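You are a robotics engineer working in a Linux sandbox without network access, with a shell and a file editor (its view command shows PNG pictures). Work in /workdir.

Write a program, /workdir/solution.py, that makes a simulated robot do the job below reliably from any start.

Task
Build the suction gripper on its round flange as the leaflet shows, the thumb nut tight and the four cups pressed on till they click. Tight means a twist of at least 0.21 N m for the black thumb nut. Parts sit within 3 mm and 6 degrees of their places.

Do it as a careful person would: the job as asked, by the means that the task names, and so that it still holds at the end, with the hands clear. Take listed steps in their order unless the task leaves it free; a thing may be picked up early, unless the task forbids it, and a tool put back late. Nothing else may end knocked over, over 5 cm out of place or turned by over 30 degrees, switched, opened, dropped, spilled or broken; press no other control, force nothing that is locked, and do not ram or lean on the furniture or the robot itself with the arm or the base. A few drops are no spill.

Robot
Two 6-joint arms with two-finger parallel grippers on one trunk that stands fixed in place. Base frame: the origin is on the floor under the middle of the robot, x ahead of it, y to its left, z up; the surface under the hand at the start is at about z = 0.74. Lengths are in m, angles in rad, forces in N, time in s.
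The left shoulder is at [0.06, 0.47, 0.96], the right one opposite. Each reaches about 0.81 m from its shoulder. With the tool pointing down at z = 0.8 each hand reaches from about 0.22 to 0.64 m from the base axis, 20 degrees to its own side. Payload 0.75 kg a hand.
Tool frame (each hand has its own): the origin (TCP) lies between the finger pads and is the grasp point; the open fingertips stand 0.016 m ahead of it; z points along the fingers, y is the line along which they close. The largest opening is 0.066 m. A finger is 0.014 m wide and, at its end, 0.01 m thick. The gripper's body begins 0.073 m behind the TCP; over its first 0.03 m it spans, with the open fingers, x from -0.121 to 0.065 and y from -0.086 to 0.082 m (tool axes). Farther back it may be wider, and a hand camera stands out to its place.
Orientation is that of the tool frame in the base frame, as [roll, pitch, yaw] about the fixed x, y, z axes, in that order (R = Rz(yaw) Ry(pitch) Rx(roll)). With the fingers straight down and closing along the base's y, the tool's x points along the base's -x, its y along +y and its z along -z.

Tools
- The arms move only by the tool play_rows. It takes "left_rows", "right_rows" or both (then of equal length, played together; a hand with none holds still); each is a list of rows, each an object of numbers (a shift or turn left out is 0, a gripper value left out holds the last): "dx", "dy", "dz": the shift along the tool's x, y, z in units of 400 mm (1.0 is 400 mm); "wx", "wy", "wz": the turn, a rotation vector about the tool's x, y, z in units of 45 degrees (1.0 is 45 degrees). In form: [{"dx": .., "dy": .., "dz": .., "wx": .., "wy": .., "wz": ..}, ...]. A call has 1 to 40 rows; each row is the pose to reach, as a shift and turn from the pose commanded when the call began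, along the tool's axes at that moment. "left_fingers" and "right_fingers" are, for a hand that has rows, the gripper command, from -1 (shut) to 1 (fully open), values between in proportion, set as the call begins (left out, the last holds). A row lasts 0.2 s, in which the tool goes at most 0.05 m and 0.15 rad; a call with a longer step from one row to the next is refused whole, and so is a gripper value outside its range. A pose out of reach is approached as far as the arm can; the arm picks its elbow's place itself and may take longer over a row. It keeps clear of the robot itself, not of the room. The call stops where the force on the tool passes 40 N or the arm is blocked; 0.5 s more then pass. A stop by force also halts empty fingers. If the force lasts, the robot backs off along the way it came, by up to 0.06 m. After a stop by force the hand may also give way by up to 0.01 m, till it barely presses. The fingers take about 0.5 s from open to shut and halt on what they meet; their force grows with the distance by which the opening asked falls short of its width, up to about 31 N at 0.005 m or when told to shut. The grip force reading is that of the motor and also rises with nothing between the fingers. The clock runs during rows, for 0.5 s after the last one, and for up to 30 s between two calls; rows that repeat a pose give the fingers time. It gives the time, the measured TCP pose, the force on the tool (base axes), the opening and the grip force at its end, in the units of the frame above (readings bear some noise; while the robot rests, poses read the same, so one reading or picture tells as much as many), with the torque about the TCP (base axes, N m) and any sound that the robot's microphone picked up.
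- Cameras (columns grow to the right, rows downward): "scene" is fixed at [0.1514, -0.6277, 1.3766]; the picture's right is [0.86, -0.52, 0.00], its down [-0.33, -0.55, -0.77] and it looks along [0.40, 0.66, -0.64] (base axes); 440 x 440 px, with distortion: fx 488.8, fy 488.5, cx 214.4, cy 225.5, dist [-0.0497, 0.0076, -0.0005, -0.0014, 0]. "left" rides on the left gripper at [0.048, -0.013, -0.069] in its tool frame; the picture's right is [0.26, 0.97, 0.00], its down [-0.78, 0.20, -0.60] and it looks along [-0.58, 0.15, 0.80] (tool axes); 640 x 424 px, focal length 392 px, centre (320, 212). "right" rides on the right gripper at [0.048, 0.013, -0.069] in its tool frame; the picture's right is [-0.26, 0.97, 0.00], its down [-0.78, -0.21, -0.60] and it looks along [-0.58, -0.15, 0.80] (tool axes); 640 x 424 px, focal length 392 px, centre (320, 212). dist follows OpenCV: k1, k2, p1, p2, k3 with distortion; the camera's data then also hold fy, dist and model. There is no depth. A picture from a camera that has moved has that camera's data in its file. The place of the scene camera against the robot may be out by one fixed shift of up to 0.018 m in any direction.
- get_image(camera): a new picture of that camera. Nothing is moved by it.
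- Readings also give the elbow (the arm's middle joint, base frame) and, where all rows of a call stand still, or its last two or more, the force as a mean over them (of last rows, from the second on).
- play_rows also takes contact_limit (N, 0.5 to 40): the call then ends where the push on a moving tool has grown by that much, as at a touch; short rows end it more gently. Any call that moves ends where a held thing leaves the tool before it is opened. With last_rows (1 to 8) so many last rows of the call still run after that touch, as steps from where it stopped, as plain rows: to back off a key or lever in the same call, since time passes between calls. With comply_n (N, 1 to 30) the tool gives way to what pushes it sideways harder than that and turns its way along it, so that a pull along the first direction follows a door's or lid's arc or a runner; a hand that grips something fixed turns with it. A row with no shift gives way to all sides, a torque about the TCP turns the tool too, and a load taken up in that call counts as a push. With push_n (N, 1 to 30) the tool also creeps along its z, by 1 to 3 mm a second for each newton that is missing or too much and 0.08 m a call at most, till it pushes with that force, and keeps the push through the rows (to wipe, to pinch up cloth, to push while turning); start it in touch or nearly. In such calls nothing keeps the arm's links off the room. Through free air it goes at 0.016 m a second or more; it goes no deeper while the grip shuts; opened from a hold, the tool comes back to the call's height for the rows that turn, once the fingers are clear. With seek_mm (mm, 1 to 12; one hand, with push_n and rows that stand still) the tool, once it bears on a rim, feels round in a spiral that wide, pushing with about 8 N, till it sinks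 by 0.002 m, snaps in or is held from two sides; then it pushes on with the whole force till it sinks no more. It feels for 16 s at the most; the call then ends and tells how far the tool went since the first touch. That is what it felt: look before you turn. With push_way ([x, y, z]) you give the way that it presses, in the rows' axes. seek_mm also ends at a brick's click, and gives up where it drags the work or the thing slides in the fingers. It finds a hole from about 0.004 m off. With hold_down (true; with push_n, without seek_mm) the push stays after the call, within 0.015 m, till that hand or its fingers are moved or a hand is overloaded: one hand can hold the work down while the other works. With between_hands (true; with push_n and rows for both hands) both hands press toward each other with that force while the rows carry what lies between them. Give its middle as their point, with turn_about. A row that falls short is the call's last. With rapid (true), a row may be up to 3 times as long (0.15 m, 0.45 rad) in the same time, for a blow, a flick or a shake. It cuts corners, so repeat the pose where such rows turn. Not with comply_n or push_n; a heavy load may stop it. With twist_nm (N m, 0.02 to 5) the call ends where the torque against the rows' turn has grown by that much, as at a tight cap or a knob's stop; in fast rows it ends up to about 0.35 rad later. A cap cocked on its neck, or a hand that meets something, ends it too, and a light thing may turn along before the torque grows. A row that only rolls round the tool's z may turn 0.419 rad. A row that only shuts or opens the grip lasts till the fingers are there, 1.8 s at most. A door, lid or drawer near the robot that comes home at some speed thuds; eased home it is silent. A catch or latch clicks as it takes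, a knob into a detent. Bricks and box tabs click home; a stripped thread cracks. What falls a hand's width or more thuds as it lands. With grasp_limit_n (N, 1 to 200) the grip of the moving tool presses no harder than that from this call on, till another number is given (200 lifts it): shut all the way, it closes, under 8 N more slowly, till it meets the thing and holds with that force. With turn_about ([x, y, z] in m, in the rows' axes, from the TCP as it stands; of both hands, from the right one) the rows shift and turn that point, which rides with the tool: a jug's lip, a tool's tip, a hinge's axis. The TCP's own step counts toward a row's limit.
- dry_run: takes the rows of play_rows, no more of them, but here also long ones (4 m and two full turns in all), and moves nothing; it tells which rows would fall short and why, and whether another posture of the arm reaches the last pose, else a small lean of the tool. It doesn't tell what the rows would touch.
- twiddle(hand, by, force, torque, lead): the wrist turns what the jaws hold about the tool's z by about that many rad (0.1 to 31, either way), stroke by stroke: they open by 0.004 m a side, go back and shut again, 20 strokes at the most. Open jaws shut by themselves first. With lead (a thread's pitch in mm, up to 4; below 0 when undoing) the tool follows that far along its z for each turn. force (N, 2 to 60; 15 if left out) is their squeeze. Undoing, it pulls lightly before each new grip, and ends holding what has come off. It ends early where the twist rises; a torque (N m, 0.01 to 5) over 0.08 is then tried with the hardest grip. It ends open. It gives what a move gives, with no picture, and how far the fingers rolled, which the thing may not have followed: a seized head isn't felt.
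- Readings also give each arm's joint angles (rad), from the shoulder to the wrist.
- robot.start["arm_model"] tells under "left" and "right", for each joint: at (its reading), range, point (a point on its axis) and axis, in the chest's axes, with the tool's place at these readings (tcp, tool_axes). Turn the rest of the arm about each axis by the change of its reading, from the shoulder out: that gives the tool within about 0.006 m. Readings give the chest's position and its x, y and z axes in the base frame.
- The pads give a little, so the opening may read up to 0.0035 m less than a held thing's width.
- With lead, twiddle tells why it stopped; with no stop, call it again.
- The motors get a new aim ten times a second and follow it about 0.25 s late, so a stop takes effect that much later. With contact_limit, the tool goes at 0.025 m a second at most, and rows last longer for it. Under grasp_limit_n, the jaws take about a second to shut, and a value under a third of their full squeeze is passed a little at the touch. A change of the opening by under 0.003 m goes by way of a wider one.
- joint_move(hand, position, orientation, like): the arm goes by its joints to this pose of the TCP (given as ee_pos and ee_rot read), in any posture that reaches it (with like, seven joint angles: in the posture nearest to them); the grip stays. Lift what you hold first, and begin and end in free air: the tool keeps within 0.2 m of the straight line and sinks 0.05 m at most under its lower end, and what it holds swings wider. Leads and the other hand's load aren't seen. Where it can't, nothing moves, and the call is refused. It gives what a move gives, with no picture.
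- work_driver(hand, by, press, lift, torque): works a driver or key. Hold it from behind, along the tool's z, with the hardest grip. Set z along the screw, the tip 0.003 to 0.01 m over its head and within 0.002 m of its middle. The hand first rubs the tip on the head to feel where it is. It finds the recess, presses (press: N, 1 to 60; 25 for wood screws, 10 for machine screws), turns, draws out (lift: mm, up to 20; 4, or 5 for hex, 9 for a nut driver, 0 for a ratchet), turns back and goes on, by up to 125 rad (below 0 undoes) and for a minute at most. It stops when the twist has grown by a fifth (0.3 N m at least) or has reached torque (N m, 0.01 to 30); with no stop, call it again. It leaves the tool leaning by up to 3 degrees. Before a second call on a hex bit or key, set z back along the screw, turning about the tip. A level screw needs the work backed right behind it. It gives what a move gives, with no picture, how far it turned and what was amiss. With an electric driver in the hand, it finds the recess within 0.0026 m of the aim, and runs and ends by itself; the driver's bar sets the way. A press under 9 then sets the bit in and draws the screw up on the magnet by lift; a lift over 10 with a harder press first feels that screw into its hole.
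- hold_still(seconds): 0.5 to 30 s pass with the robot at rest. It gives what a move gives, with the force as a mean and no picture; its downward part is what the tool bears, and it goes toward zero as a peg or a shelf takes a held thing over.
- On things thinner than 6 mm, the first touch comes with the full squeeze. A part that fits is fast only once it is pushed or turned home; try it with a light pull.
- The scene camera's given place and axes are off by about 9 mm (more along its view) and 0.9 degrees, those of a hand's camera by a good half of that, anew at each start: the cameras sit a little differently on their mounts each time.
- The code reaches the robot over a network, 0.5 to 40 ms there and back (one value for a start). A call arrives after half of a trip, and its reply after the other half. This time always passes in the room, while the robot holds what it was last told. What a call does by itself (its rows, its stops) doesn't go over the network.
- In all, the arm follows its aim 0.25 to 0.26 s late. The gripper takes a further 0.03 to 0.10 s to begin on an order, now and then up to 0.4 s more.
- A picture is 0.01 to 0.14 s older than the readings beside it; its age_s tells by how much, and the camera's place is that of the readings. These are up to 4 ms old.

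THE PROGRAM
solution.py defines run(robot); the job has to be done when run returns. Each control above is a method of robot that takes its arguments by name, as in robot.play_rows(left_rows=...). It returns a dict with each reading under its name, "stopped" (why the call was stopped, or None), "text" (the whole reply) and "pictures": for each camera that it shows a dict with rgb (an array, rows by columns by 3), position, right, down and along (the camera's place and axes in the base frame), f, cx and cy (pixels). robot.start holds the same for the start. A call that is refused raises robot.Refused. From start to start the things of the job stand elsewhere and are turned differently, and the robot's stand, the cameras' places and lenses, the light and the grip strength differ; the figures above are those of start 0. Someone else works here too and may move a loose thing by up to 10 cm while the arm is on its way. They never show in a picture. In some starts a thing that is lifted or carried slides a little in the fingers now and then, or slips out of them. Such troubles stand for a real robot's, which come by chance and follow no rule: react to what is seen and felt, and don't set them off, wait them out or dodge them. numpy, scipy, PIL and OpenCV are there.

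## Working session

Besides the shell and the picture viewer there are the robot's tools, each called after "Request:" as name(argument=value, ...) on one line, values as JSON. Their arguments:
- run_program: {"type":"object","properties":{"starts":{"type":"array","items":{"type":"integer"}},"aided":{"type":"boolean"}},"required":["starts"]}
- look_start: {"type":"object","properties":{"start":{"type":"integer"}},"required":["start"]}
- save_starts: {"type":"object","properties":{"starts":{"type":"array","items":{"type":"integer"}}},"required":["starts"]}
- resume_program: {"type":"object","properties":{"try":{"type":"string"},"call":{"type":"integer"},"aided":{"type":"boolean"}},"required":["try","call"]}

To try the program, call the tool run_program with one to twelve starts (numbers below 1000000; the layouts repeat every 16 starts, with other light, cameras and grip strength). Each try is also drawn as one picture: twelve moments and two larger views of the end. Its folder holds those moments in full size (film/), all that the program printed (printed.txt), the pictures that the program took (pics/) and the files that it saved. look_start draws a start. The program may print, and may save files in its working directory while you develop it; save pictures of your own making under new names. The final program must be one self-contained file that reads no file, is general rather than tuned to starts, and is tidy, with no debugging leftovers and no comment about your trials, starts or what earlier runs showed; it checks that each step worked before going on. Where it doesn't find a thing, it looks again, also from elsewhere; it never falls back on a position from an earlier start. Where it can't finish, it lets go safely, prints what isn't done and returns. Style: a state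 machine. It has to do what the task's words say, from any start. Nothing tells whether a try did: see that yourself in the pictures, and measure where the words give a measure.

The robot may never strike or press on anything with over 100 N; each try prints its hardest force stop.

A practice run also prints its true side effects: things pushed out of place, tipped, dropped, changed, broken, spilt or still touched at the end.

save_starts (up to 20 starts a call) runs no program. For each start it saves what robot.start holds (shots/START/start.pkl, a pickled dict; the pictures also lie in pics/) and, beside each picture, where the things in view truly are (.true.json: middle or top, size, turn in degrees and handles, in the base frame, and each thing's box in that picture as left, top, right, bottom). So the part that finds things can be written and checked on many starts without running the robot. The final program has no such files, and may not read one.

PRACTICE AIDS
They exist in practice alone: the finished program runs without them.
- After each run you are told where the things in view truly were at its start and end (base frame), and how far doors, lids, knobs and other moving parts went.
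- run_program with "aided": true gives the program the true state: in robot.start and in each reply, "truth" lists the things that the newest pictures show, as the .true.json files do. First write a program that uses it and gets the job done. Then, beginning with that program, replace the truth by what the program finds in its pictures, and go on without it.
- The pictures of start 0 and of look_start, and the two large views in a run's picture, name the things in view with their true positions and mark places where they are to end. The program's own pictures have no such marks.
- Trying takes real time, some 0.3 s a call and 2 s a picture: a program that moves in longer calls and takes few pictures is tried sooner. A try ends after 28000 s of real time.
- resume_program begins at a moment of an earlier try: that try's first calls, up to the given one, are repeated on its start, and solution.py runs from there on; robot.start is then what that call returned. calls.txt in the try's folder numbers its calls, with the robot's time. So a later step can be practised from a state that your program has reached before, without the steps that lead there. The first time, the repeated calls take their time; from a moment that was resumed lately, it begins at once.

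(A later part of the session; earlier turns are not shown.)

```bash
cd /workdir && cat dev/core.py dev/x2.py dev/k4.py dev/wrap.py; cd dev; python k4.py 022_start37 0 200 | cut -c1-200
```

```text
import glob,pickle,os
for _f in sorted(glob.glob('/workdir/src/[a-y]_*.py')): exec(compile(open(_f).read(),_f,'exec'),globals())
np.set_printoptions(precision=3,suppress=True,linewidth=170)
def kind_of(n):
    for k,w in(('flange','gripper flange'),('frame','cup frame'),('gasket','gasket'),('board','parts board'),('cup','suction cup'),('washer','thick washer'),('nut','thumb nut'),('pin','dowel'),('rest','rest block')):
        if w in n: return k
def true_things(tr):
    return [Thing(kind_of(t['name']),pose(rot_z(deg(t['yaw'])),[t['centre'][0]*1000,t['centre'][1]*1000,t['foot_top_z'][0]*1000])) for t in tr if kind_of(t['name'])]
def dots(im,uv,col=(255,0,255),sc=1,r=12):
    for u,v in uv:
        if abs(u)<3000 and abs(v)<3000: cv2.circle(im,(int(((u+.5)*sc-.5)*16),int(((v+.5)*sc-.5)*16)),r,col,-1,cv2.LINE_AA,4)
def tile(ims,cols=3,sc=1,out='/workdir/pics/a.png'):
    ims=list(ims)
    while len(ims)%cols: ims.append(0*ims[0])
    cv2.imwrite(out,cv2.resize(np.vstack([np.hstack(ims[i:i+cols]) for i in range(0,len(ims),cols)])[...,::-1],None,fx=sc,fy=sc,interpolation=cv2.INTER_AREA))
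def old_views(run):
    L=pickle.load(open(f'/workdir/runs/{run}/log.pkl','rb')); out=[]
    for tag,r,x in L:
        if tag.startswith('pic') and 'scene' not in tag:
            h=tag[4:]; out.append(View(r['pictures'][h],h,inverse(h,read_pose(x,h)),x[h+'_gripper_width']*1000)); out[-1].read=x
    return L,out
def camnom(h):
    s=1 if h=='left' else -1
    u,_,v=np.linalg.svd(np.array([[.2562*s,.9666,0],[-.7755,.2055*s,-.597],[-.577,.153*s,.802]]).T)
    return pose(u@v,[47.9,-12.9*s,-69.2])

RUNS={1:'007_start1',**{k:f'008_start{k}' for k in(16,19,21,22,23,26,27,28,29,30,31)}}
class Fake:
    def __init__(s,start): s.start=start
def survey_data(st):
    out,start=pickle.load(open(f'/workdir/runs/{RUNS[st]}/views.pkl','rb')); return out,start
def truth_of(st):
    d={}
    for f in glob.glob(f'/workdir/shots/{st%16}/pics/*.true.json'):
        import json; j=json.load(open(f))
        for t in (j if isinstance(j,list) else j['things']): d[t['name'],tuple(np.round(t['centre'],2))]=t
    return list(d.values())
def load_survey(st):
    out,start=survey_data(st); arms={h:Arm(Fake(start),h) for h in('left','right')}; V=[]
    for h,a in arms.items():
        W=[]
        for p,side,q,o in out:
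            if side==h and o>60:
                v=View(p,h,q,o); w=v.mat_white(); v.white=a.white=a.white if w is None else w; W.append(v)
        a.find_mount(W)
        for v in W: a.place(v)
        V+=W
    return arms,V

import time
MOST_CALLS=[1100,3000]
LOG=[None]
def log(*a):
    if LOG[0]: print(*a,file=LOG[0],flush=True)
class Counted:
    def __init__(s,robot,n=0): s.r,s.n,s.start,s.Refused=robot,n,robot.start,robot.Refused; s.f=open('replies.txt','w'); s.t=0; s.t0=time.time()
    def __getattr__(s,k):
        if k.startswith('__'): raise AttributeError(k)
        def call(**kw):
            if s.n>MOST_CALLS[0] or time.time()-s.t0>MOST_CALLS[1]: raise TimeoutError('dev guard')
            r=getattr(s.r,k)(**kw); s.n+=1; s.last=r; s.t=r.get('t',s.t)
            print('#',s.n,k,{a:(len(b) if a.endswith('rows') and isinstance(b,list) else b) for a,b in kw.items()},file=s.f)
            if k!='get_image': print('  ',' | '.join(l for l in r['text'].split('\n') if not any(w in l for w in('joint angles','elbow','chest','_ee_','wrist_torque','joints allow','mean force','grip_force')))[:700],file=s.f)
            s.f.flush(); return r
        return call
def checkpoint(robot,state,name=None):
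    import copyreg,io
    class P(pickle.Pickler):
        def persistent_id(s,o): return 'robot' if o is robot else None
    with open(f'ck_{name or robot.n}.pkl','wb') as f: P(f).dump((robot.n,state))
    log('checkpoint',name,robot.n)
def restore(robot,path):
    class U(pickle.Unpickler):
        def persistent_load(s,p): return robot
    n,state=U(open('/workdir/runs/'+path,'rb')).load()
    if robot is not None: robot.n=n
    return state
def _vstate(s): return {k:v for k,v in s.__dict__.items() if k not in('smooth','_flow','_colours')}
def _vset(s,d): s.__dict__.update(d); s._flow,s._colours={},{}; s.smooth=cv2.GaussianBlur(np.sqrt(s.rgb.astype(np.float32)+8)*22,(0,0),0.7)
View.__getstate__=_vstate; View.__setstate__=_vset
def overlay(v,things,sc=1):
    im=cv2.resize(v.rgb,None,fx=sc,fy=sc,interpolation=cv2.INTER_CUBIC) if sc!=1 else v.rgb.copy()
    for t in filter(v.sees,things): dots(im,v.project(apply(t.pose,v.facing(t,things)[:,:3])),sc=sc)
    return im
def guarded(fn):
    def run(robot):
        LOG[0]=open('log.txt','w')
        try: fn(Counted(robot))
        except Exception as e:
            import traceback; log(traceback.format_exc()); print("ERR",repr(e)[:200])
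    return run
SURVEY=[(270,320,940,-15,30),(280,360,920,-20,-45),(380,230,960,5,-95),(470,310,900,-20,30),(420,120,920,-20,30),(500,40,930,25,105),(270,30,930,-15,-15)]
def do_survey(robot):
    arms={h:Arm(robot,h) for h in('left','right')}; V=[a.view(robot.start['pictures'][h]) for h,a in arms.items()]
    for h,s in(('left',1),('right',-1)): arms[h].jump(arms[h].facing((300,s*400,1000)))
    for h,s in(('left',1),('right',-1)):
        a=arms[h]
        for x,y,z,l,r in SURVEY: a.move(a.facing((x,s*y,z),deg(l),deg(s*r))); V.append(a.look())
        a.move(a.facing((300,s*400,1000)))
    S=Scene(arms); S.study(V); return S,V
def at_tip(R,p): return pose(R,np.asarray(p,float)-R@TIP)
def down(yaw): return rot_z(yaw)@DOWN
def state(a): return 'F %s M %s w %.1f g %.0f'%(a.force.round(1),a.torque.round(2),a.opening,a.reply[a.side+'_grip_force'])
SNAPS=[]
def snap(a,things):
    v=a.look(); SNAPS.append((v,[Thing(t.kind,t.pose.copy()) for t in things])); pickle.dump(SNAPS,open('snaps.pkl','wb')); return v

def err(a,P,pt=TIP): return (rot_z(-a.joints[0])@(apply(a.tool,pt)-apply(P,pt))).round(1)
def tail(a): return ' | '.join(l for l in a.reply['text'].split('\n') if l and not l.startswith(('t:','left_','right_','chest','left joints','right joints','stops so')))[:300]
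def keep(v,things):
    import copy
    w=copy.copy(v) if 0 else View.__new__(View); w.__dict__.update(_vstate(v)); n=len(SNAPS); SNAPS.append(0); log('     [snap %d]'%n)
    os.makedirs('snaps',exist_ok=True); w.rgb=cv2.imencode('.jpg',w.rgb,[1,95])[1]; w.blind=np.packbits(w.blind)
    pickle.dump((w.__dict__,[(t.kind,t.pose.copy()) for t in things]),open('snaps/%d.pkl'%n,'wb'))
def load_snap(run,n):
    d,th=pickle.load(open(f'/workdir/runs/{run}/snaps/{n}.pkl','rb')); d['rgb']=cv2.imdecode(d['rgb'],1); d['blind']=np.unpackbits(d['blind']).reshape(424,640)>0
    v=View.__new__(View); _vset(v,d); return v,[Thing(k,T,lean_of(T)>.05) for k,T in th]
def desc(e):
    if e.cost==math.inf: return 'none'
    sl=math.degrees(math.acos(np.clip(-e.grasp.hold[2,2],-1,1))) if e.grasp else 0
    return '%s %-6s (%d,%d) cost %.1f take %.1f lean %d open %d slant %d -> %s'%(e.arm.side[0],e.thing.kind,*e.thing.middle[:2],e.cost,e.take.cost,math.degrees(math.pi-lean_of(e.take.tool)),e.take.opening-(e.grasp.width if e.grasp else 0),sl,'seat' if e.seat else ('shove ' if not e.grasp else '')+str((e.spot.round(),round(e.tilt,1))))

import gzip,copy
def _astate(s):
    d=dict(s.__dict__); d['robot']=None; d['reply']={k:v for k,v in s.reply.items() if k!='pictures'}; return d
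Arm.__getstate__=_astate
DUMPS=[0]
def dump(job):
    if not LOG[0] or LOG[0].name!='log.txt': return
    os.makedirs('jobs',exist_ok=True); r=job.robot; job.robot=None
    pickle.dump(job,gzip.open('jobs/%d.gz'%DUMPS[0],'wb',compresslevel=1)); job.robot=r; log('     [snap job %d]'%DUMPS[0]); DUMPS[0]+=1
def load_job(run,n): return pickle.load(gzip.open(f'/workdir/runs/{run}/jobs/{n}.gz'))
from core import *
import core
D=[]
def rec(a,tag):
    D.append((tag,a.side,a.aim.copy(),a.joints,a.force,a.torque,np.array(a.reply.get(a.side+'_mean force',a.force)),a.tool,a.reply['stopped'])); pickle.dump(D,open('data.pkl','wb'))
def go(a,q,tag,n=3): a.play([q]*n); rec(a,tag)
def main(robot):
    J=Job(robot); J.survey(); P=J.planner
    pin=J.scene.all('pin')[0]; spots,room=P.free_spots(pin)
    for side,reach in (('left',380),('left',500),('right',540)):
        a=J.arms[side]; c=np.where(room>35,np.abs(reach_of(a,spots)-reach)-room/20,1e9); xy=spots[c.argmin()]
        T=a.facing(np.r_[xy,TABLE+16.2+3],deg(10) if reach>520 else 0); log('spot',side,xy,reach_of(a,xy))
        J.errand=Errand(arm=a); J.travel(a,backed(T,50),0); a.jump(backed(T,40)); rec(a,'jump')
        # free air: each joint up and down
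        q0=a.aim.copy()
        for j,amp in ((1,.02),(2,.02),(0,.01),(3,.012),(4,.012),(5,.012)):
            for u in (1,-.5,-1,-2,0) if j==1 else (1,-1,0):
                q=q0.copy(); q[j]+=u*amp; go(a,q,'air%d'%j)
        a.jump(backed(T,40)); 
        for d in (20,8,0):
            q=a.joints_for(backed(T,d)); q=q+np.array([0,-2,0,0,0,0])/1000; go(a,q,'down',4)
        for k in range(22):
            q=a.aim.copy(); q[1]+=.006; go(a,q,'press')
            if a.force[2]>17: break
        q0=a.aim.copy()
        for j,amp in ((2,.012),(4,.015),(3,.015),(0,.01)):
            for u in (1,2,-1,0):
                q=q0.copy(); q[j]+=u*amp; go(a,q,'load%d'%j)
        for k in range(12):
            q=a.aim.copy(); q[1]-=.012; go(a,q,'ease')
        a.move(backed(T,80))
    J.choose()
    if J.thing is J.flange:
        J.approach(); J.grasp(); a=J.arm; rec(a,'held'); T=a.tool; q0=a.joints
        for h in (10,20,30,40,55,70,90,110,130):
            go(a,a.joints_for(drawn_in(a,shifted(T,UP*h),590)),'lift')
        A=a.tool_at(a.aim)
        for pace in (15,30):
          for d in ((-60,-60,0),(0,0,0),(0,0,50),(0,0,0)):
            B=shifted(A,d) if d[2]==0 else drawn_in(a,shifted(A,d),580); a.play(a.straight(a.aim,a.joints_for(B),pace)+[a.joints_for(B)]); rec(a,'carry%d'%pace)
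        for h in (110,90,70,55,40,30,20,10,0,-10):
            go(a,a.joints_for(drawn_in(a,shifted(T,UP*h),590)),'sink')
        a.grip(55); a.move(backed(a.tool,60))
run=guarded(main)
from core import *
import sys
def jac(side,q):
    T=forward(side,q); return np.array([gap(T,forward(side,q+1e-5*e))/1e-5 for e in np.eye(6)]).T*np.r_[[1e-3]*3,1,1,1][:,None]
def tau(side,q,F,M): return jac(side,q).T@np.r_[F,M]
if __name__=='__main__':
  np.set_printoptions(precision=2)
  D=pickle.load(open(f'/workdir/runs/{sys.argv[1]}/data.pkl','rb'))
  for i,(tag,side,aim,q,F,M,Fm,T,stop) in enumerate(D):
    if int(sys.argv[2])<=i<int(sys.argv[3]):
        print('%-6s'%tag,'lag',' '.join('%6.1f'%x for x in (aim-q)*1000),'| tau',' '.join('%5.2f'%x for x in -tau(side,q,Fm,M)),'| F',' '.join('%5.1f'%x for x in rot_z(-q[0])@Fm),'| p %.1f %.1f'%(norm(T[:2,3]-SHOULDER[side][:2]),T[2,3]),'STOP' if stop else '')
import sys; sys.path.insert(0,'/workdir/dev')
import core
@core.guarded
def run(robot): core.Job(robot).run()
jump   lag   -4.1    0.0   -3.8    2.3    0.7   -2.9 | tau -0.11  0.45  0.31 -0.12 -0.03 -0.05 | F   0.4   0.4   1.2 | p 410.7 798.4 
air1   lag   -3.2   -3.8   -3.6    1.3    1.4   -1.3 | tau -0.06  0.43 -0.00 -0.05 -0.14 -0.02 | F  -0.7   0.2   1.3 | p 407.0 788.7 
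air1   lag   -2.7  -33.9   -2.8   -0.2   -1.2    2.3 | tau -0.03 -0.23  0.45 -0.03  0.39 -0.00 | F   1.8   0.1  -1.4 | p 406.7 788.8 
air1   lag   -1.7  -41.1   -3.6   -0.2   -1.2    5.3 | tau -0.12 -0.79 -0.13 -0.03  0.24 -0.01 | F   0.8   0.3  -2.4 | p 406.9 789.8 
air1   lag   -1.1  -38.5   -4.1   -0.5   -0.3    0.0 | tau -0.20 -0.47  0.56 -0.05  0.51 -0.01 | F   2.6   0.5  -2.1 | p 410.6 798.9 
air1   lag    0.1   -3.5   -4.2   -0.5   -2.2    1.3 | tau -0.11  0.16 -0.22 -0.01 -0.10  0.02 | F  -1.2   0.2   0.5 | p 409.4 796.8 
air2   lag    0.8   -5.0    0.9   -1.6   -1.8    2.7 | tau -0.08  0.62  0.57 -0.05  0.07  0.01 | F   0.9   0.2   1.4 | p 403.2 793.0 
air2   lag   -0.7   -4.5  -11.0   -0.6   -0.4    0.5 | tau -0.08 -0.19 -1.08  0.01 -0.60  0.02 | F  -3.2   0.2   0.7 | p 414.9 799.3 
air2   lag    0.4   -4.9   -1.7   -0.5    1.7    1.5 | tau -0.06  0.62  0.26 -0.04 -0.00 -0.02 | F  -0.3   0.2   1.5 | p 410.9 796.8 
air0   lag    3.1   -5.6   -2.2   -0.4    2.9   -0.9 | tau  0.01  0.37  0.35  0.01  0.08 -0.01 | F   0.5  -0.0   0.8 | p 410.9 796.4 
air0   lag   -1.3   -6.6   -1.3   -3.2    0.9    2.7 | tau -0.22  0.35  0.14 -0.03 -0.08  0.00 | F  -0.0   0.5   1.0 | p 410.7 796.2 
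air0   lag    3.9   -6.2   -2.9   -3.2    2.2    3.9 | tau  0.09  0.27 -0.05  0.06 -0.12  0.02 | F  -0.6  -0.3   0.9 | p 410.4 796.0 
air3   lag    0.3   -7.1   -2.7    7.7    2.6   -7.0 | tau  0.13  0.23 -0.19  0.11 -0.19  0.04 | F  -1.0  -0.4   0.9 | p 410.4 795.7 
air3   lag   -0.4   -6.7   -3.0   -5.6    1.8    1.0 | tau -0.14  0.56  0.32 -0.13 -0.02 -0.05 | F   0.1   0.5   1.4 | p 410.2 795.8 
air3   lag   -0.3   -7.3   -2.4    6.6    0.6   -6.0 | tau  0.17  0.18 -0.30  0.08 -0.19 -0.00 | F  -1.4  -0.4   0.8 | p 410.1 795.7 
air4   lag   -0.2   -6.9   -3.8    6.5    8.7   -5.8 | tau  0.09  0.47  0.35  0.06  0.12  0.02 | F   0.2  -0.3   0.9 | p 408.8 795.5 
air4   lag   -0.7   -8.1   -2.6   -0.2   -6.3   -3.8 | tau -0.02  0.29  0.02  0.00 -0.18  0.01 | F  -0.2   0.0   1.1 | p 410.9 795.3 
air4   lag   -1.1   -8.1   -3.1   -0.2    6.2   -5.3 | tau  0.01  0.17  0.11  0.09  0.04  0.04 | F   0.0  -0.1   0.3 | p 410.8 795.2 
air5   lag   -0.5   -7.9   -4.7   -2.9    7.6    6.2 | tau -0.13  0.52  0.78  0.08  0.31  0.09 | F   1.6   0.1   0.7 | p 410.4 794.9 
air5   lag   -0.8   -8.1   -4.3   -3.3    5.6   -0.8 | tau -0.04  0.18 -0.07 -0.04 -0.06 -0.02 | F  -0.6   0.1   0.5 | p 410.2 794.9 
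air5   lag   -0.8   -8.2   -5.0   -3.3    6.4   11.2 | tau -0.09  0.09 -0.24 -0.02 -0.13  0.01 | F  -1.0   0.2   0.5 | p 410.0 794.7 
down   lag    0.9   -6.3    0.8   -5.3   -5.3   11.7 | tau -0.05  0.46  0.27  0.03 -0.03  0.01 | F   0.2   0.1   1.2 | p 410.6 777.6 
down   lag    0.9   -5.6    0.8   -4.6   -4.0   10.8 | tau -0.01  0.56  0.36  0.06 -0.02  0.04 | F   0.4  -0.1   1.4 | p 410.9 765.9 
down   lag    0.4   -6.1    1.3   -4.1   -4.1    6.6 | tau  0.05  0.63  0.43  0.04 -0.00  0.01 | F   0.6  -0.1   1.5 | p 411.0 757.8 
press  lag    0.1   -1.4   -2.6   -2.4    5.1    4.9 | tau -0.17  3.10  1.72 -0.04  0.12  0.00 | F   0.7   0.4   7.2 | p 410.9 756.5 
press  lag    0.5    3.8   -0.8   -4.0    2.2    6.6 | tau -0.09  3.88  1.66 -0.01  0.01 -0.00 | F  -1.0   0.2   9.4 | p 410.9 756.5 
press  lag    0.5    9.8   -0.8   -4.0    2.2    6.6 | tau -0.23  4.30  1.83 -0.08 -0.12 -0.03 | F  -0.9   0.6  10.8 | p 410.9 756.5 
press  lag   -0.6   15.6   -0.5   -0.9    2.0    3.1 | tau -0.36  5.42  1.74 -0.12 -0.37 -0.02 | F  -3.1   0.9  14.1 | p 411.0 756.5 
press  lag   -0.7   21.2   -0.1   -0.9    2.1    3.0 | tau -0.20  7.71  3.06 -0.07 -0.40 -0.02 | F  -2.1   0.5  19.7 | p 411.1 756.4 
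load2  lag   -0.6   21.3   11.5   -0.9    2.2    3.1 | tau -0.09  9.31  5.10  0.04  0.53 -0.01 | F   1.4   0.2  21.3 | p 411.0 756.4 
load2  lag   -0.6   22.9   20.2   -0.8    7.0    1.9 | tau -0.11 10.32  8.08  0.01  2.00 -0.03 | F   9.2   0.3  20.2 | p 410.9 756.4 
load2  lag   -1.5   18.0   -5.6    2.1   -8.4    0.1 | tau -0.28  6.01  0.50 -0.07 -1.36  0.02 | F  -7.7   0.7  17.9 | p 411.1 756.4 
< truncated lines 224-277 >
...6.4 
load2  lag    0.0   22.2   12.2    0.4   -3.2   -1.3 | tau  0.36 10.60  5.74  0.21  0.43 -0.01 | F   1.9  -0.7  20.3 | p 498.3 756.4 
load2  lag    0.1   27.6   12.9    0.6   11.6   -1.7 | tau  0.30 11.85  7.94  0.20  1.59 -0.02 | F   7.6  -0.6  20.6 | p 498.1 756.3 
load2  lag    0.1   17.0   -1.1    0.3  -16.7   -2.9 | tau  0.04  6.97  0.32  0.04 -2.22 -0.00 | F -11.6   0.0  18.4 | p 498.5 756.4 
load2  lag    0.4   19.5    5.7   -0.9  -10.0   -0.1 | tau  0.25 10.22  4.28  0.19 -0.54  0.04 | F  -2.7  -0.6  21.5 | p 498.4 756.4 
load4  lag    0.3   19.3    6.1    0.3    3.7   -1.9 | tau  0.54  8.25  4.19  0.27  0.26  0.02 | F   0.0  -1.1  15.9 | p 498.3 756.4 
load4  lag    0.3   19.5    6.1    0.3   18.5   -1.9 | tau  0.14  8.56  5.53  0.11  1.14 -0.00 | F   4.4  -0.3  14.8 | p 498.3 756.5 
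load4  lag   -0.0   21.0    2.2    0.4  -20.0   -1.3 | tau  0.00 10.69  2.82  0.04 -1.83 -0.04 | F  -8.7   0.1  25.1 | p 498.4 756.3 
load4  lag    0.1   22.5   -0.5    0.4   -1.8   -1.2 | tau  0.39  8.82  2.73  0.12 -1.04 -0.00 | F  -6.2  -0.7  19.8 | p 498.4 756.4 
load3  lag    1.7   22.3   -0.4   10.5   -1.8   -1.8 | tau  1.02  9.88  3.98  0.52 -0.65  0.05 | F  -3.2  -2.1  21.1 | p 498.4 756.3 
load3  lag    6.2   22.5   -0.6   12.0   -1.7    1.7 | tau  1.60  9.28  3.13  0.69 -0.97  0.03 | F  -5.4  -3.2  20.6 | p 498.4 756.3 
load3  lag   -2.5   21.6    1.2   -7.2   -3.7   -3.2 | tau -0.51  9.53  3.89 -0.25 -0.57 -0.07 | F  -2.9   1.2  20.2 | p 498.5 756.3 
load3  lag   -1.2   22.4   -0.3    4.1   -1.9    0.3 | tau  0.36  7.96  2.44  0.14 -0.96 -0.00 | F  -5.7  -0.7  17.9 | p 498.4 756.3 
load0  lag    7.7   22.4   -0.4    6.6   -1.9   -2.3 | tau  1.23  8.30  2.66  0.40 -0.99 -0.04 | F  -5.3  -2.3  18.6 | p 498.4 756.3 
load0  lag   16.3   21.3    1.9   10.3   -5.0   -5.9 | tau  2.60  8.01  2.44  0.81 -0.97 -0.08 | F  -5.9  -5.0  18.0 | p 498.4 756.3 
load0  lag   -8.5   22.3   -0.0   -3.3   -2.1    2.3 | tau -1.30 10.07  3.88 -0.32 -0.67  0.11 | F  -4.2   2.4  21.6 | p 498.4 756.4 
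load0  lag    1.3   22.2    0.3   -3.3   -2.3    2.2 | tau -0.08  8.50  2.45 -0.01 -1.15 -0.03 | F  -6.6   0.3  19.4 | p 498.5 756.4 
ease   lag    1.5    9.2    2.3   -3.4   -5.3    2.4 | tau -0.02  7.44  2.83  0.02 -0.59  0.00 | F  -3.1   0.1  16.1 | p 498.4 756.4 
ease   lag    1.3   -2.4    1.8   -3.3   -5.2    2.2 | tau  0.15  5.06  1.80  0.02 -0.40 -0.02 | F  -2.8  -0.2  10.9 | p 498.4 756.5 
ease   lag    0.1  -13.6    0.6    0.4   -3.8   -1.2 | tau  0.10  5.05  2.68  0.08  0.12  0.04 | F   0.8  -0.3   9.9 | p 498.4 756.6 
ease   lag    0.1  -23.2   -4.0    0.5    2.4   -1.3 | tau  0.15  3.04  2.50  0.08  0.71  0.03 | F   3.7  -0.4   4.7 | p 498.4 756.6 
ease   lag    0.0  -34.7   -4.5    0.5    2.4   -1.5 | tau  0.22  0.48  1.08  0.12  0.62  0.03 | F   3.1  -0.5  -0.3 | p 498.3 756.7 
ease   lag    0.0  -45.2   -4.0    1.7    0.3   -3.2 | tau -0.09 -0.58  0.73 -0.07  0.69  0.00 | F   3.9   0.1  -2.6 | p 498.4 757.6 
ease   lag   -0.2  -46.4   -6.9    1.7    3.5   -2.4 | tau -0.07 -0.55  0.38  0.01  0.53  0.02 | F   2.2   0.1  -2.2 | p 500.1 762.3 
ease   lag   -0.8  -45.0   -6.0    2.8    1.2   -3.6 | tau  0.00 -0.58  0.43  0.03  0.47  0.01 | F   2.8  -0.1  -2.1 | p 502.6 769.2 
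ease   lag   -0.0  -45.0   -5.7    1.4    1.9   -2.1 | tau  0.15 -0.33  0.87  0.09  0.68  0.00 | F   4.1  -0.3  -1.9 | p 505.1 775.4 
ease   lag   -1.1  -47.3   -4.6    1.4    0.1   -3.1 | tau -0.03 -0.59  0.54  0.03  0.63  0.01 | F   3.1   0.0  -2.3 | p 506.9 780.5 
ease   lag   -0.6  -44.5   -7.1    1.3    3.7   -2.6 | tau  0.12 -0.48  0.73  0.05  0.64 -0.02 | F   3.8  -0.2  -2.0 | p 509.3 787.4 
ease   lag   -0.8  -47.7   -4.8    1.2    0.6   -2.7 | tau  0.01 -0.51  0.51  0.03  0.58  0.04 | F   2.8  -0.1  -2.0 | p 511.0 792.5 
jump   lag    3.6   -4.4   -2.5   -1.1   -1.5    3.2 | tau  0.22  0.90  0.69  0.01  0.14 -0.02 | F   0.9  -0.4   1.6 | p 530.7 795.5 
air1   lag    1.9   -4.8   -4.2   -0.5    1.7    1.2 | tau  0.16  0.71  0.57  0.03  0.14 -0.01 | F   0.8  -0.3   1.2 | p 527.2 784.3 
air1   lag    1.0  -35.5   -3.4   -1.0   -5.5   -2.3 | tau -0.10 -0.44 -0.30 -0.04 -0.00 -0.01 | F  -0.4   0.2  -0.9 | p 526.0 784.0 
air1   lag    1.1  -43.8   -5.8   -1.1   -0.7   -2.2 | tau  0.17 -0.33  0.70  0.04  0.57  0.02 | F   3.4  -0.3  -1.6 | p 526.3 784.3 
air1   lag    1.2  -47.6   -2.0   -1.2   -5.8   -2.0 | tau  0.20 -0.81  0.31  0.08  0.48 -0.00 | F   2.8  -0.4  -2.4 | p 529.5 793.8 
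air1   lag    0.9   -6.2   -7.8   -1.2    3.6   -2.3 | tau -0.26  0.44  0.40 -0.07  0.07 -0.01 | F   0.8   0.5   0.8 | p 529.6 793.2 
air2   lag    1.4   -6.7   -0.7   -2.1    2.0    3.8 | tau  0.01  0.75  0.64 -0.07  0.26 -0.05 | F   0.7   0.1   1.0 | p 524.5 789.2 
air2   lag    1.2   -7.8  -10.5    0.7   -3.0   -0.3 | tau  0.24 -0.26 -1.34  0.03 -0.81 -0.02 | F  -4.8  -0.4   0.8 | p 534.1 797.1 
air2   lag    1.1   -7.7    1.2   -0.5   -1.9    0.4 | tau  0.12  0.75  0.70  0.01  0.27 -0.00 | F   1.1  -0.2   1.0 | p 531.4 794.8 
air0   lag    2.3   -8.8    0.5    1.0   -2.1   -0.4 | tau  0.05  0.73  0.68  0.01  0.22 -0.01 | F   1.1  -0.1   1.1 | p 530.9 794.0 
air0   lag   -3.8   -7.5   -2.1    1.2    0.3   -2.6 | tau -0.10  0.56  0.30 -0.02  0.05  0.00 | F  -0.0   0.2   1.0 | p 530.7 794.0 
air0   lag    3.0   -9.0   -1.5   -0.2   -2.9    0.1 | tau  0.06  0.11 -0.41  0.06 -0.29  0.02 | F  -1.9  -0.2   0.7 | p 530.0 793.3 
air3   lag    1.9   -9.0   -3.1    2.1   -1.3    1.4 | tau  0.09  0.66  0.62  0.04  0.15 -0.02 | F   1.2  -0.1   1.1 | p 529.8 792.9 
air3   lag    1.7   -9.5   -2.7   -4.9   -3.1   -2.0 | tau  0.18  0.22 -0.47  0.02 -0.34 -0.02 | F  -2.4  -0.3   1.0 | p 529.5 792.7 
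air3   lag    1.3  -10.0   -2.1    5.7   -3.2   -0.4 | tau  0.06  0.42  0.14  0.04 -0.11  0.02 | F  -0.1  -0.1   1.1 | p 529.6 792.6 
air4   lag    1.2  -10.2   -3.3   -1.6   -2.9    1.2 | tau -0.14  0.34 -0.01 -0.06 -0.05 -0.00 | F  -0.9   0.3   0.7 | p 526.8 791.8 
air4   lag    0.4   -9.9   -4.0    1.8   -4.4   -4.7 | tau -0.11  0.16 -0.42 -0.01 -0.39  0.01 | F  -1.8   0.2   1.0 | p 531.0 792.4 
air4   lag    0.5  -10.0   -4.4    1.8    6.1   -4.7 | tau -0.17  0.34  0.03  0.02 -0.05  0.05 | F  -0.7   0.2   0.7 | p 530.6 792.2 
air5   lag    0.4  -10.2   -4.5    0.4    3.3    1.3 | tau -0.04  0.32 -0.01 -0.06 -0.06 -0.06 | F  -0.8   0.2   0.7 | p 530.0 792.0 
air5   lag    0.7  -10.3   -5.0   -4.1   -0.1    2.3 | tau  0.09  0.14 -0.55  0.07 -0.49  0.02 | F  -2.2  -0.2   1.1 | p 529.1 791.7 
air5   lag    0.8  -10.3   -5.3   -3.6    0.2   11.0 | tau -0.11  0.12 -0.18  0.03 -0.18  0.05 | F  -0.9   0.1   0.6 | p 529.1 791.6 
down   lag    0.7   -7.8  -12.0   -3.4   -4.6   10.8 | tau -0.25 -0.31 -1.36 -0.04 -0.93  0.00 | F  -4.3   0.5   1.1 | p 529.8 772.3 
down   lag    0.7   -6.0  -15.7   -3.0   -2.7    8.6 | tau -0.06 -0.34 -1.48  0.02 -0.99  0.04 | F  -4.7   0.0   1.3 | p 531.1 760.5 
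down   lag    0.3    1.9  -10.8   -3.0   -9.4    8.1 | tau -0.06  2.20 -1.54  0.02 -1.84  0.02 | F  -9.9   0.1   8.1 | p 534.5 758.0 
press  lag    1.0    7.6  -10.4   -4.8   -8.6    5.1 | tau  0.03  4.36 -0.44  0.04 -1.73  0.03 | F -10.0  -0.1  12.2 | p 534.8 758.0 
press  lag    1.0   13.2   -9.6   -4.9   -9.0    5.2 | tau -0.19  5.44 -0.21 -0.04 -1.97  0.00 | F -11.1   0.3  14.8 | p 534.9 758.0 
press  lag    1.0   18.2   -7.2   -4.8  -12.4    5.1 | tau  0.05  6.61 -0.65 -0.01 -2.62  0.00 | F -15.2  -0.1  18.4 | p 534.9 757.9 
load2  lag    1.0   18.2    4.8   -4.8  -12.4    5.1 | tau -0.01  9.90  3.15 -0.10 -1.05 -0.07 | F  -7.0   0.1  21.8 | p 534.9 757.9 
load2  lag    0.7   19.9   13.1   -3.4   -8.3    3.8 | tau -0.43 10.73  5.08 -0.13  0.16 -0.01 | F  -1.5   0.8  21.0 | p 534.7 758.0 
load2  lag    0.9   13.2   -9.8   -3.4  -16.7    4.0 | tau -0.12  5.84 -1.34 -0.01 -2.90  0.01 | F -16.3   0.2  17.4 | p 536.5 757.7 
load2  lag    0.9   13.2    2.2   -3.4  -16.7    4.0 | tau  0.13  7.72  1.25  0.01 -1.69 -0.02 | F -10.0  -0.2  18.7 | p 536.5 757.7 
load4  lag    0.9   13.2    2.2   -3.4   -1.7    4.0 | tau -0.09  6.98  2.14 -0.09 -0.65 -0.04 | F  -5.7   0.2  15.2 | p 536.5 757.7 
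load4  lag    0.0   13.1    2.5   -0.4   12.1    1.1 | tau -0.41  7.16  3.72 -0.12  0.45  0.03 | F  -0.1   0.7  13.3 | p 536.4 757.7 
load4  lag   -0.4   14.4   -1.2    1.2  -25.5   -0.4 | tau  0.15  9.91  1.21  0.07 -2.54  0.03 | F -14.0  -0.3  24.8 | p 536.7 757.6 
load4  lag   -0.4   15.0   -2.0    1.2  -10.3   -0.5 | tau -0.09  9.17  1.41 -0.06 -2.04 -0.04 | F -12.2   0.2  22.3 | p 536.6 757.7 
load3  lag    0.2   15.0   -2.0   13.7  -10.3   -1.0 | tau  0.52  8.94  1.80  0.19 -1.68  0.04 | F -10.3  -1.0  21.2 | p 536.6 757.7 
load3  lag    5.5   15.1   -2.3   11.7  -10.1    0.1 | tau  1.24  7.95  1.65  0.41 -1.45  0.03 | F  -9.0  -2.4  18.7 | p 536.6 757.8 
load3  lag   -1.9   14.9   -1.9   -9.5  -10.3    2.1 | tau -0.74  6.78  1.22 -0.28 -1.33 -0.05 | F  -8.5   1.5  16.1 | p 536.6 757.7 
load3  lag   -0.5   14.7   -1.5    1.2  -10.6   -0.6 | tau  0.12  7.21  1.40  0.11 -1.40  0.06 | F  -8.4  -0.3  17.1 | p 536.7 757.7 
load0  lag    9.2   14.8   -1.5    2.2  -10.5    0.4 | tau  1.14  7.68  1.31  0.28 -1.58 -0.04 | F  -9.8  -2.1  18.4 | p 536.7 757.7 
load0  lag   17.0   14.9   -1.9    9.9  -10.3   -2.1 | tau  2.53  8.57  2.14  0.69 -1.36 -0.01 | F  -8.2  -4.7  19.7 | p 536.6 757.7 
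load0  lag   -9.6   14.6   -1.2   -1.5  -10.7    0.3 | tau -1.13  8.09  1.94 -0.27 -1.32  0.07 | F  -8.1   2.0  18.7 | p 536.7 757.7 
load0  lag    0.4   14.6   -1.2   -1.5  -10.7    0.3 | tau -0.47  8.18  1.31 -0.11 -1.80  0.02 | F -10.6   0.8  19.9 | p 536.7 757.7 
ease   lag    0.4    2.6   -1.2   -1.5  -10.7    0.3 | tau -0.39  6.52  1.08 -0.06 -1.39  0.02 | F  -8.4   0.7  15.8 | p 536.7 757.7 
ease   lag    1.1   -9.4   -1.2   -4.2  -10.8    1.8 | tau -0.11  3.60  0.00  0.06 -1.13  0.04 | F  -7.1   0.1   9.4 | p 536.7 757.7 
ease   lag    1.0  -20.3   -3.8    1.0   -0.2   -0.8 | tau  0.09  1.55  1.12  0.00  0.22  0.00 | F   1.5  -0.2   2.6 | p 538.1 758.0 
ease   lag    1.6  -32.0   -4.0   -4.0   -0.4    0.2 | tau -0.05 -0.18  0.33 -0.00  0.34  0.00 | F   1.4   0.1  -1.1 | p 538.0 758.1 
ease   lag    1.2  -44.4   -1.7   -1.1   -8.3   -2.2 | tau -0.01 -0.62 -0.12 -0.03  0.19  0.00 | F   0.5   0.0  -1.6 | p 537.2 758.3 
ease   lag    0.2  -47.7   -2.9    1.8   -2.7   -5.2 | tau -0.00 -0.47  0.64  0.01  0.64  0.00 | F   3.3   0.0  -2.2 | p 539.6 762.8 
ease   lag    0.6  -50.0   -1.2    0.3   -6.1   -3.8 | tau -0.14 -0.62  0.29 -0.03  0.44  0.01 | F   2.2   0.3  -2.1 | p 541.5 768.4 
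ease   lag    0.3  -44.8   -1.7    0.3   -3.9   -4.0 | tau -0.02  0.03  1.31  0.02  0.87  0.01 | F   5.1   0.0  -1.5 | p 545.0 777.7 
ease   lag   -0.1  -44.7   -4.0    2.0   -0.6   -5.6 | tau  0.01 -0.08  1.46 -0.05  1.02 -0.02 | F   5.9  -0.0  -2.0 | p 547.0 783.7 
ease   lag    0.5  -45.9   -5.1    1.5   -0.3   -4.7 | tau -0.10 -0.40  0.96 -0.05  0.78 -0.01 | F   4.7   0.2  -2.1 | p 548.6 789.3 
ease   lag    0.1  -46.1   -6.7    1.9    2.5   -5.4 | tau  0.06 -0.64  0.61 -0.01  0.67 -0.03 | F   3.7  -0.1  -2.4 | p 550.5 795.4 
ease   lag    0.3  -46.8   -7.0    1.5    1.5   -5.0 | tau  0.05 -0.57  0.45 -0.04  0.54 -0.04 | F   2.9  -0.0  -2.0 | p 552.1 801.5 
held   lag   -0.4  -11.8   -3.5    0.4    0.6   -1.5 | tau -0.21 -0.30 -0.66  0.03 -0.34  0.03 | F  -2.7   0.2   0.0 | p 613.7 773.1 
lift   lag   -0.3  -18.3    0.7   -2.8   15.4    5.5 | tau -0.20  2.32  2.40 -0.34  1.21 -0.02 | F   4.9   0.8   1.9 | p 613.5 773.1 
lift   lag   -0.3  -32.8   -3.5   -2.0   19.3   13.5 | tau  0.25  1.53  2.57 -0.06  1.80  0.13 | F   7.1   0.1  -0.5 | p 610.4 772.9 
lift   lag   -0.4  -45.4   -4.9   -0.2    8.8    9.5 | tau  0.26 -0.76  0.71  0.11  1.02  0.10 | F   4.6  -0.1  -3.2 | p 606.0 774.2 
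lift   lag   -0.1  -57.2  -10.2    0.1    8.0    5.3 | tau  0.17 -2.81 -0.79  0.16  0.47 -0.01 | F   3.1   0.0  -5.8 | p 602.6 775.3 
lift   lag   -0.1  -63.5  -17.6    1.0    6.4    3.4 | tau  0.05 -4.11 -1.85  0.28  0.07  0.01 | F   1.5   0.0  -7.5 | p 599.8 784.0 
lift   lag   -0.6  -64.3  -17.3    1.1    5.8    2.2 | tau  0.12 -4.38 -2.30  0.28 -0.17 -0.01 | F   0.2  -0.1  -7.5 | p 600.8 798.5 
lift   lag   -0.6  -84.3  -20.8    1.4    5.4    4.3 | tau -0.03 -4.88 -1.99  0.27  0.30 -0.00 | F   3.0   0.3  -9.1 | p 598.2 805.2 
lift   lag   -0.7 -103.4  -19.8    1.8    8.2    5.4 | tau  0.26 -5.08 -1.45  0.31  0.92 -0.02 | F   6.1   0.1 -10.2 | p 598.3 814.1 
lift   lag   -0.9 -120.2  -19.5    1.7    6.9    3.1 | tau  0.31 -5.22 -0.98  0.24  1.48 -0.03 | F   8.9   0.2 -11.0 | p 598.3 823.8 
carry15 lag    0.0    0.0    0.0    0.0    0.0    0.0 | tau -0.41 -3.28 -3.21  0.25 -1.43  0.00 | F  -6.7   0.2  -3.8 | p 582.5 801.8 STOP
carry15 lag   -1.3  -45.3  -10.6    5.1    3.5   -4.6 | tau  0.08 -4.90 -2.54  0.38 -0.15  0.01 | F   1.2  -0.1  -8.3 | p 608.4 871.7 
carry15 lag   -1.6  -45.3  -10.1   -1.3    3.7    1.1 | tau  0.01 -4.44 -2.23  0.29  0.01  0.02 | F   1.7   0.1  -7.5 | p 611.4 922.0 
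carry15 lag   -1.5  -23.2    7.9    5.2   -6.1   -8.2 | tau  0.14 -3.11 -0.92  0.22  0.51  0.02 | F   4.7   0.1  -5.5 | p 612.8 891.1 
carry30 lag    0.0    0.0    0.0    0.0    0.0    0.0 | tau  0.05 -1.87 -0.75  0.16  0.12  0.03 | F   0.9  -0.1  -3.9 | p 521.9 791.8 STOP
carry30 lag    5.3    1.9  -45.1   -6.4   14.9    9.3 | tau -0.15 -3.63 -3.70  0.28 -1.71 -0.04 | F  -8.0  -0.3  -5.2 | p 606.1 889.3 
carry30 lag    4.9  -18.4  -71.6   -5.2   33.8   12.2 | tau -0.08 -4.30 -3.18  0.34 -0.98 -0.01 | F  -3.7  -0.1  -7.0 | p 605.4 918.4 
carry30 lag    4.7    2.4  -45.2    0.8   19.7    5.5 | tau -0.14 -2.60 -1.56  0.13 -0.34 -0.02 | F   0.0   0.2  -4.1 | p 606.9 889.5 
sink   lag    4.9    6.4  -41.1   -0.2   19.6    8.0 | tau  0.18 -2.12 -1.12  0.24 -0.16  0.02 | F   0.8  -0.3  -3.4 | p 607.6 873.5 
sink   lag    5.1    3.0  -34.6   -1.0   15.7    6.0 | tau  0.24 -2.12 -1.00  0.17 -0.06 -0.02 | F   1.3  -0.3  -3.5 | p 607.8 853.7 
sink   lag    4.7    4.0  -38.1   -1.4   18.2    6.3 | tau  0.30 -2.05 -1.01  0.18 -0.07 -0.03 | F   0.9  -0.4  -3.5 | p 607.1 833.4 
sink   lag    5.0    1.6  -33.8   -1.3   16.4    6.0 | tau  0.23 -2.00 -0.95  0.20 -0.07 -0.02 | F   1.0  -0.3  -3.4 | p 607.3 818.4 
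sink   lag    4.4    2.8  -36.4   -1.4   20.7    5.8 | tau  0.30 -2.29 -1.10  0.27 -0.10  0.02 | F   1.0  -0.5  -3.9 | p 607.2 803.6 
sink   lag    3.6    2.8  -37.4   -1.4   21.9    5.4 | tau  0.19 -2.01 -0.98  0.20 -0.11 -0.02 | F   0.9  -0.2  -3.4 | p 607.0 793.4 
sink   lag    4.1   -0.8  -34.5   -2.1   15.3    6.3 | tau -0.07 -2.51 -1.69  0.21 -0.53  0.01 | F  -1.2  -0.0  -3.6 | p 605.9 782.0 
sink   lag    3.7    3.0  -31.5   -3.9   13.2    5.7 | tau  0.21 -1.60 -1.49  0.24 -0.60  0.04 | F  -2.9  -0.6  -1.8 | p 607.0 775.3 
sink   lag    3.5   15.9  -32.1   -7.5   16.1    6.4 | tau  0.39  1.64  0.03 -0.08 -0.45  0.01 | F  -4.4  -1.0   3.8 | p 609.8 773.3 
sink   lag    3.2   30.5  -33.4   -6.2   11.6    1.4 | tau  0.37  5.17  0.56 -0.03 -1.49 -0.02 | F  -9.5  -1.4  12.2 | p 611.3 771.5 
```

```bash
cd /workdir && tail -42 runs/022_start37/replies.txt | cut -c1-600 | head -36; cd dev; python k4.py 022_start41 0 400 | tail -30 | cut -c1-170
```

```text
# 231 play_rows {'right_rows': 7}
   t: 332.4 | left_ft_force: [0.3, 0.1, -0.8] | left_gripper_width: 0.0 | right_ft_force: [-5.5, -3.9, -3.8] | right_gripper_width: 0.0398 | stops so far: 1 | stopped in row 3 (right hand): the arm was blocked; the commanded pose is now the measured one
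# 232 play_rows {'right_rows': 9}
   t: 334.7 | left_ft_force: [0.2, -0.4, -0.8] | left_gripper_width: 0.0 | right_ft_force: [1.0, 0.7, -8.3] | right_gripper_width: 0.0398 | stops so far: 1
# 233 play_rows {'right_rows': 5}
   t: 336.2 | left_ft_force: [-0.3, -0.6, 0.5] | left_gripper_width: 0.0 | right_ft_force: [1.3, 1.1, -7.5] | right_gripper_width: 0.0398 | stops so far: 1
# 234 play_rows {'right_rows': 5}
   t: 337.8 | left_ft_force: [0.0, 0.0, -0.3] | left_gripper_width: 0.0 | right_ft_force: [3.7, 2.9, -5.5] | right_gripper_width: 0.0398 | stops so far: 1
# 235 play_rows {'right_rows': 4}
   t: 339.0 | left_ft_force: [1.0, -0.9, -0.2] | left_gripper_width: 0.0 | right_ft_force: [0.8, 0.5, -3.9] | right_gripper_width: 0.0401 | stops so far: 2 | stopped in row 4 (right hand): the arm was blocked; the commanded pose is now the measured one
# 236 play_rows {'right_rows': 6}
   t: 340.7 | left_ft_force: [-0.7, 0.0, 0.4] | left_gripper_width: 0.0 | right_ft_force: [-6.2, -5.0, -5.2] | right_gripper_width: 0.04 | stops so far: 2
# 237 play_rows {'right_rows': 3}
   t: 341.9 | left_ft_force: [0.5, 0.0, 0.5] | left_gripper_width: 0.0 | right_ft_force: [-2.9, -2.3, -7.0] | right_gripper_width: 0.04 | stops so far: 2
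# 238 play_rows {'right_rows': 3}
   t: 343.0 | left_ft_force: [0.9, -0.4, 1.1] | left_gripper_width: 0.0 | right_ft_force: [-0.1, 0.2, -4.1] | right_gripper_width: 0.04 | stops so far: 2
# 239 play_rows {'right_rows': 3}
   t: 344.1 | left_ft_force: [-0.7, -0.4, -0.1] | left_gripper_width: 0.0 | right_ft_force: [0.3, 0.4, -3.8] | right_gripper_width: 0.04 | stops so far: 2
# 240 play_rows {'right_rows': 3}
   t: 345.2 | left_ft_force: [0.7, -0.4, 1.5] | left_gripper_width: 0.0 | right_ft_force: [0.6, 1.1, -2.7] | right_gripper_width: 0.04 | stops so far: 2
# 241 play_rows {'right_rows': 3}
   t: 346.4 | left_ft_force: [0.2, 0.1, -0.9] | left_gripper_width: 0.0 | right_ft_force: [1.0, 1.5, -4.1] | right_gripper_width: 0.04 | stops so far: 2
# 242 play_rows {'right_rows': 3}
   t: 347.5 | left_ft_force: [-0.3, -1.3, 0.3] | left_gripper_width: 0.0 | right_ft_force: [0.8, -0.2, -3.4] | right_gripper_width: 0.04 | stops so far: 2
# 243 play_rows {'right_rows': 3}
   t: 348.6 | left_ft_force: [-1.3, 0.4, 0.3] | left_gripper_width: 0.0 | right_ft_force: [1.3, 1.1, -2.9] | right_gripper_width: 0.04 | stops so far: 2
# 244 play_rows {'right_rows': 3}
   t: 349.8 | left_ft_force: [-0.4, -0.5, 1.1] | left_gripper_width: 0.0 | right_ft_force: [1.3, 0.9, -3.3] | right_gripper_width: 0.04 | stops so far: 2
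# 245 play_rows {'right_rows': 3}
   t: 350.9 | left_ft_force: [0.7, 0.4, -0.4] | left_gripper_width: 0.0 | right_ft_force: [-0.6, -2.1, -4.6] | right_gripper_width: 0.04 | stops so far: 2
# 246 play_rows {'right_rows': 3}
   t: 352.0 | left_ft_force: [0.5, 0.6, 0.1] | left_gripper_width: 0.0 | right_ft_force: [-2.4, -2.5, -0.8] | right_gripper_width: 0.04 | stops so far: 2
# 247 play_rows {'right_rows': 3}
   t: 353.2 | left_ft_force: [-0.2, -0.2, 1.0] | left_gripper_width: 0.0 | right_ft_force: [-3.4, -4.0, 4.0] | right_gripper_width: 0.04 | stops so far: 2
# 248 play_rows {'right_rows': 3}
   t: 354.3 | left_ft_force: [0.6, -0.3, -0.9] | left_gripper_width: 0.0 | right_ft_force: [-6.6, -6.3, 12.1] | right_gripper_width: 0.04 | stops so far: 2
ease   lag   -1.4  -48.5   -2.0    3.4   -1.1   -4.4 | tau  0.16 -0.33  0.97  0.01  0.74 -0.00 | F   4.7  -0.3  -1.8 | p 553.3 795.5 
ease   lag   -1.0  -50.2   -2.3    1.2   -3.1   -4.6 | tau  0.01 -0.72  0.28  0.02  0.49  0.02 | F   2.5  -0.0  -2.2 | p 554.5 801.0 
held   lag    0.4  -12.1   -2.6   -1.5    1.0    0.5 | tau -0.21  0.22 -0.39  0.01 -0.55  0.05 | F  -1.8   0.5   1.4 | p 613.1 771.7 
lift   lag   -0.9  -18.9    3.5    3.4    6.0  -12.3 | tau -0.06  1.36  1.15  0.01  0.69 -0.10 | F   1.0  -0.0   1.2 | p 611.9 771.7 
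lift   lag   -1.3  -34.0    0.5    5.5    8.0  -20.3 | tau -0.28  1.06  1.51 -0.12  1.11 -0.16 | F   3.5   0.2  -0.1 | p 608.8 771.8 
lift   lag   -0.6  -46.2   -3.7    4.9    7.3  -12.7 | tau  0.04 -0.70  1.23  0.03  1.43 -0.10 | F   6.8  -0.5  -3.9 | p 605.5 773.0 
lift   lag   -1.5  -59.8   -5.9    5.5    2.1  -10.7 | tau -0.19 -2.94 -0.16 -0.14  1.08  0.02 | F   6.2  -0.2  -7.2 | p 601.8 773.9 
lift   lag   -0.9  -77.4  -15.2    5.0    3.1  -11.7 | tau -0.39 -4.47 -1.65 -0.29  0.42  0.06 | F   3.2   0.3  -8.7 | p 596.9 775.4 
lift   lag   -1.5  -97.9  -19.0    0.7    5.3   -7.0 | tau -0.21 -5.08 -1.73 -0.34  0.62 -0.01 | F   4.1   0.0 -10.2 | p 593.7 776.8 
lift   lag   -1.3 -120.8  -15.6    0.3    1.3   -8.5 | tau -0.34 -5.56 -1.37 -0.35  1.20 -0.01 | F   7.0   0.0 -11.9 | p 592.2 784.0 
lift   lag    0.0    0.0    0.0    0.0    0.0    0.0 | tau -0.41 -5.90 -1.22 -0.35  1.41  0.03 | F   9.4   0.0 -12.6 | p 592.7 792.1 STOP
lift   lag    0.0    0.0    0.0    0.0    0.0    0.0 | tau -0.77 -5.79 -0.51 -0.43  2.21  0.03 | F  11.9   0.4 -13.5 | p 590.3 795.7 STOP
carry15 lag   -3.2   -0.6   -6.6   -0.6    0.5   -8.5 | tau  0.50 -4.34 -4.13 -0.22 -2.06  0.02 | F -10.3  -0.2  -4.4 | p 612.0 793.2 
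carry15 lag    8.2  -33.9    7.2   -3.0    0.2   -1.0 | tau  0.34 -0.97  1.51  0.10  1.84 -0.06 | F   9.5  -1.2  -4.8 | p 586.5 778.0 
carry15 lag    1.8  -97.4  -13.6    0.4    7.0   -8.9 | tau -0.20 -5.16 -1.08 -0.32  1.50 -0.03 | F   7.0  -0.2 -11.5 | p 573.7 785.2 
carry15 lag    1.8  -26.6    4.3   -2.5   -5.3   -2.6 | tau -0.10 -2.44 -0.25 -0.20  0.80 -0.05 | F   5.1  -0.1  -5.6 | p 585.8 781.3 
carry30 lag    0.8   13.1  -31.0    0.0    9.3   -4.7 | tau  0.40 -3.75 -3.56 -0.19 -1.79 -0.02 | F  -8.4  -0.1  -3.8 | p 609.4 794.0 
carry30 lag   10.7  -30.5   -3.1   -4.9    7.5    4.0 | tau -0.12 -0.52  1.69 -0.08  1.77 -0.08 | F   9.3  -0.3  -3.9 | p 585.3 776.9 
carry30 lag    6.2  -94.2  -30.4   -1.4   17.1   -5.0 | tau -0.20 -4.88 -0.65 -0.26  1.76  0.00 | F   8.3  -0.3 -11.5 | p 571.2 782.2 
carry30 lag    5.5  -26.9    5.7   -4.5   -6.7    3.2 | tau  0.21 -2.83 -0.32 -0.10  0.91 -0.03 | F   5.7  -0.7  -6.5 | p 585.9 781.4 
sink   lag    0.0    0.0    0.0    0.0    0.0    0.0 | tau -1.05 -3.53  3.20 -0.14  4.53  0.02 | F  23.8  -0.0 -13.7 | p 589.2 780.1 STOP
sink   lag    0.0    0.0    0.0    0.0    0.0    0.0 | tau -0.78 -2.91  2.84 -0.15  3.85 -0.02 | F  20.3  -0.2 -11.7 | p 592.4 775.8 STOP
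sink   lag    0.0    0.0    0.0    0.0    0.0    0.0 | tau -0.79 -2.70  2.15 -0.18  3.04  0.00 | F  16.7   0.1 -10.0 | p 596.1 775.3 STOP
sink   lag    2.3  -86.6    6.3   -1.5   -8.6    2.7 | tau -0.46 -3.77  0.39 -0.20  1.83  0.04 | F  11.3  -0.1  -9.8 | p 599.5 776.0 
sink   lag    1.7  -63.1   10.0   -0.6  -12.6    1.7 | tau -0.20 -3.07  0.56 -0.12  1.58 -0.02 | F  10.7  -0.4  -8.2 | p 603.2 776.2 
sink   lag    1.7  -46.8   12.4   -2.0  -14.7    1.9 | tau -0.24 -2.79  0.14 -0.11  1.11  0.00 | F   8.0  -0.1  -6.9 | p 606.0 776.6 
sink   lag    1.8  -28.2    7.0   -1.5  -10.7    3.9 | tau -0.15 -1.20  0.55 -0.12  0.77 -0.01 | F   6.2  -0.1  -3.5 | p 608.2 776.2 
sink   lag    1.7  -10.7    3.0   -1.1   -4.0    3.9 | tau  0.25 -0.39  0.46 -0.00  0.36  0.02 | F   3.8  -0.7  -1.3 | p 611.3 775.9 
sink   lag    1.2    6.7    3.6   -4.9  -10.8    6.4 | tau  0.11 -0.75 -0.95 -0.26 -0.67 -0.04 | F  -1.8   0.1  -0.1 | p 613.3 776.2 
sink   lag    2.0   16.9    1.6   -1.0   -7.3    8.0 | tau  0.35  0.77 -0.14  0.10 -0.64  0.06 | F  -1.7  -0.4   2.5 | p 615.5 772.1 
```

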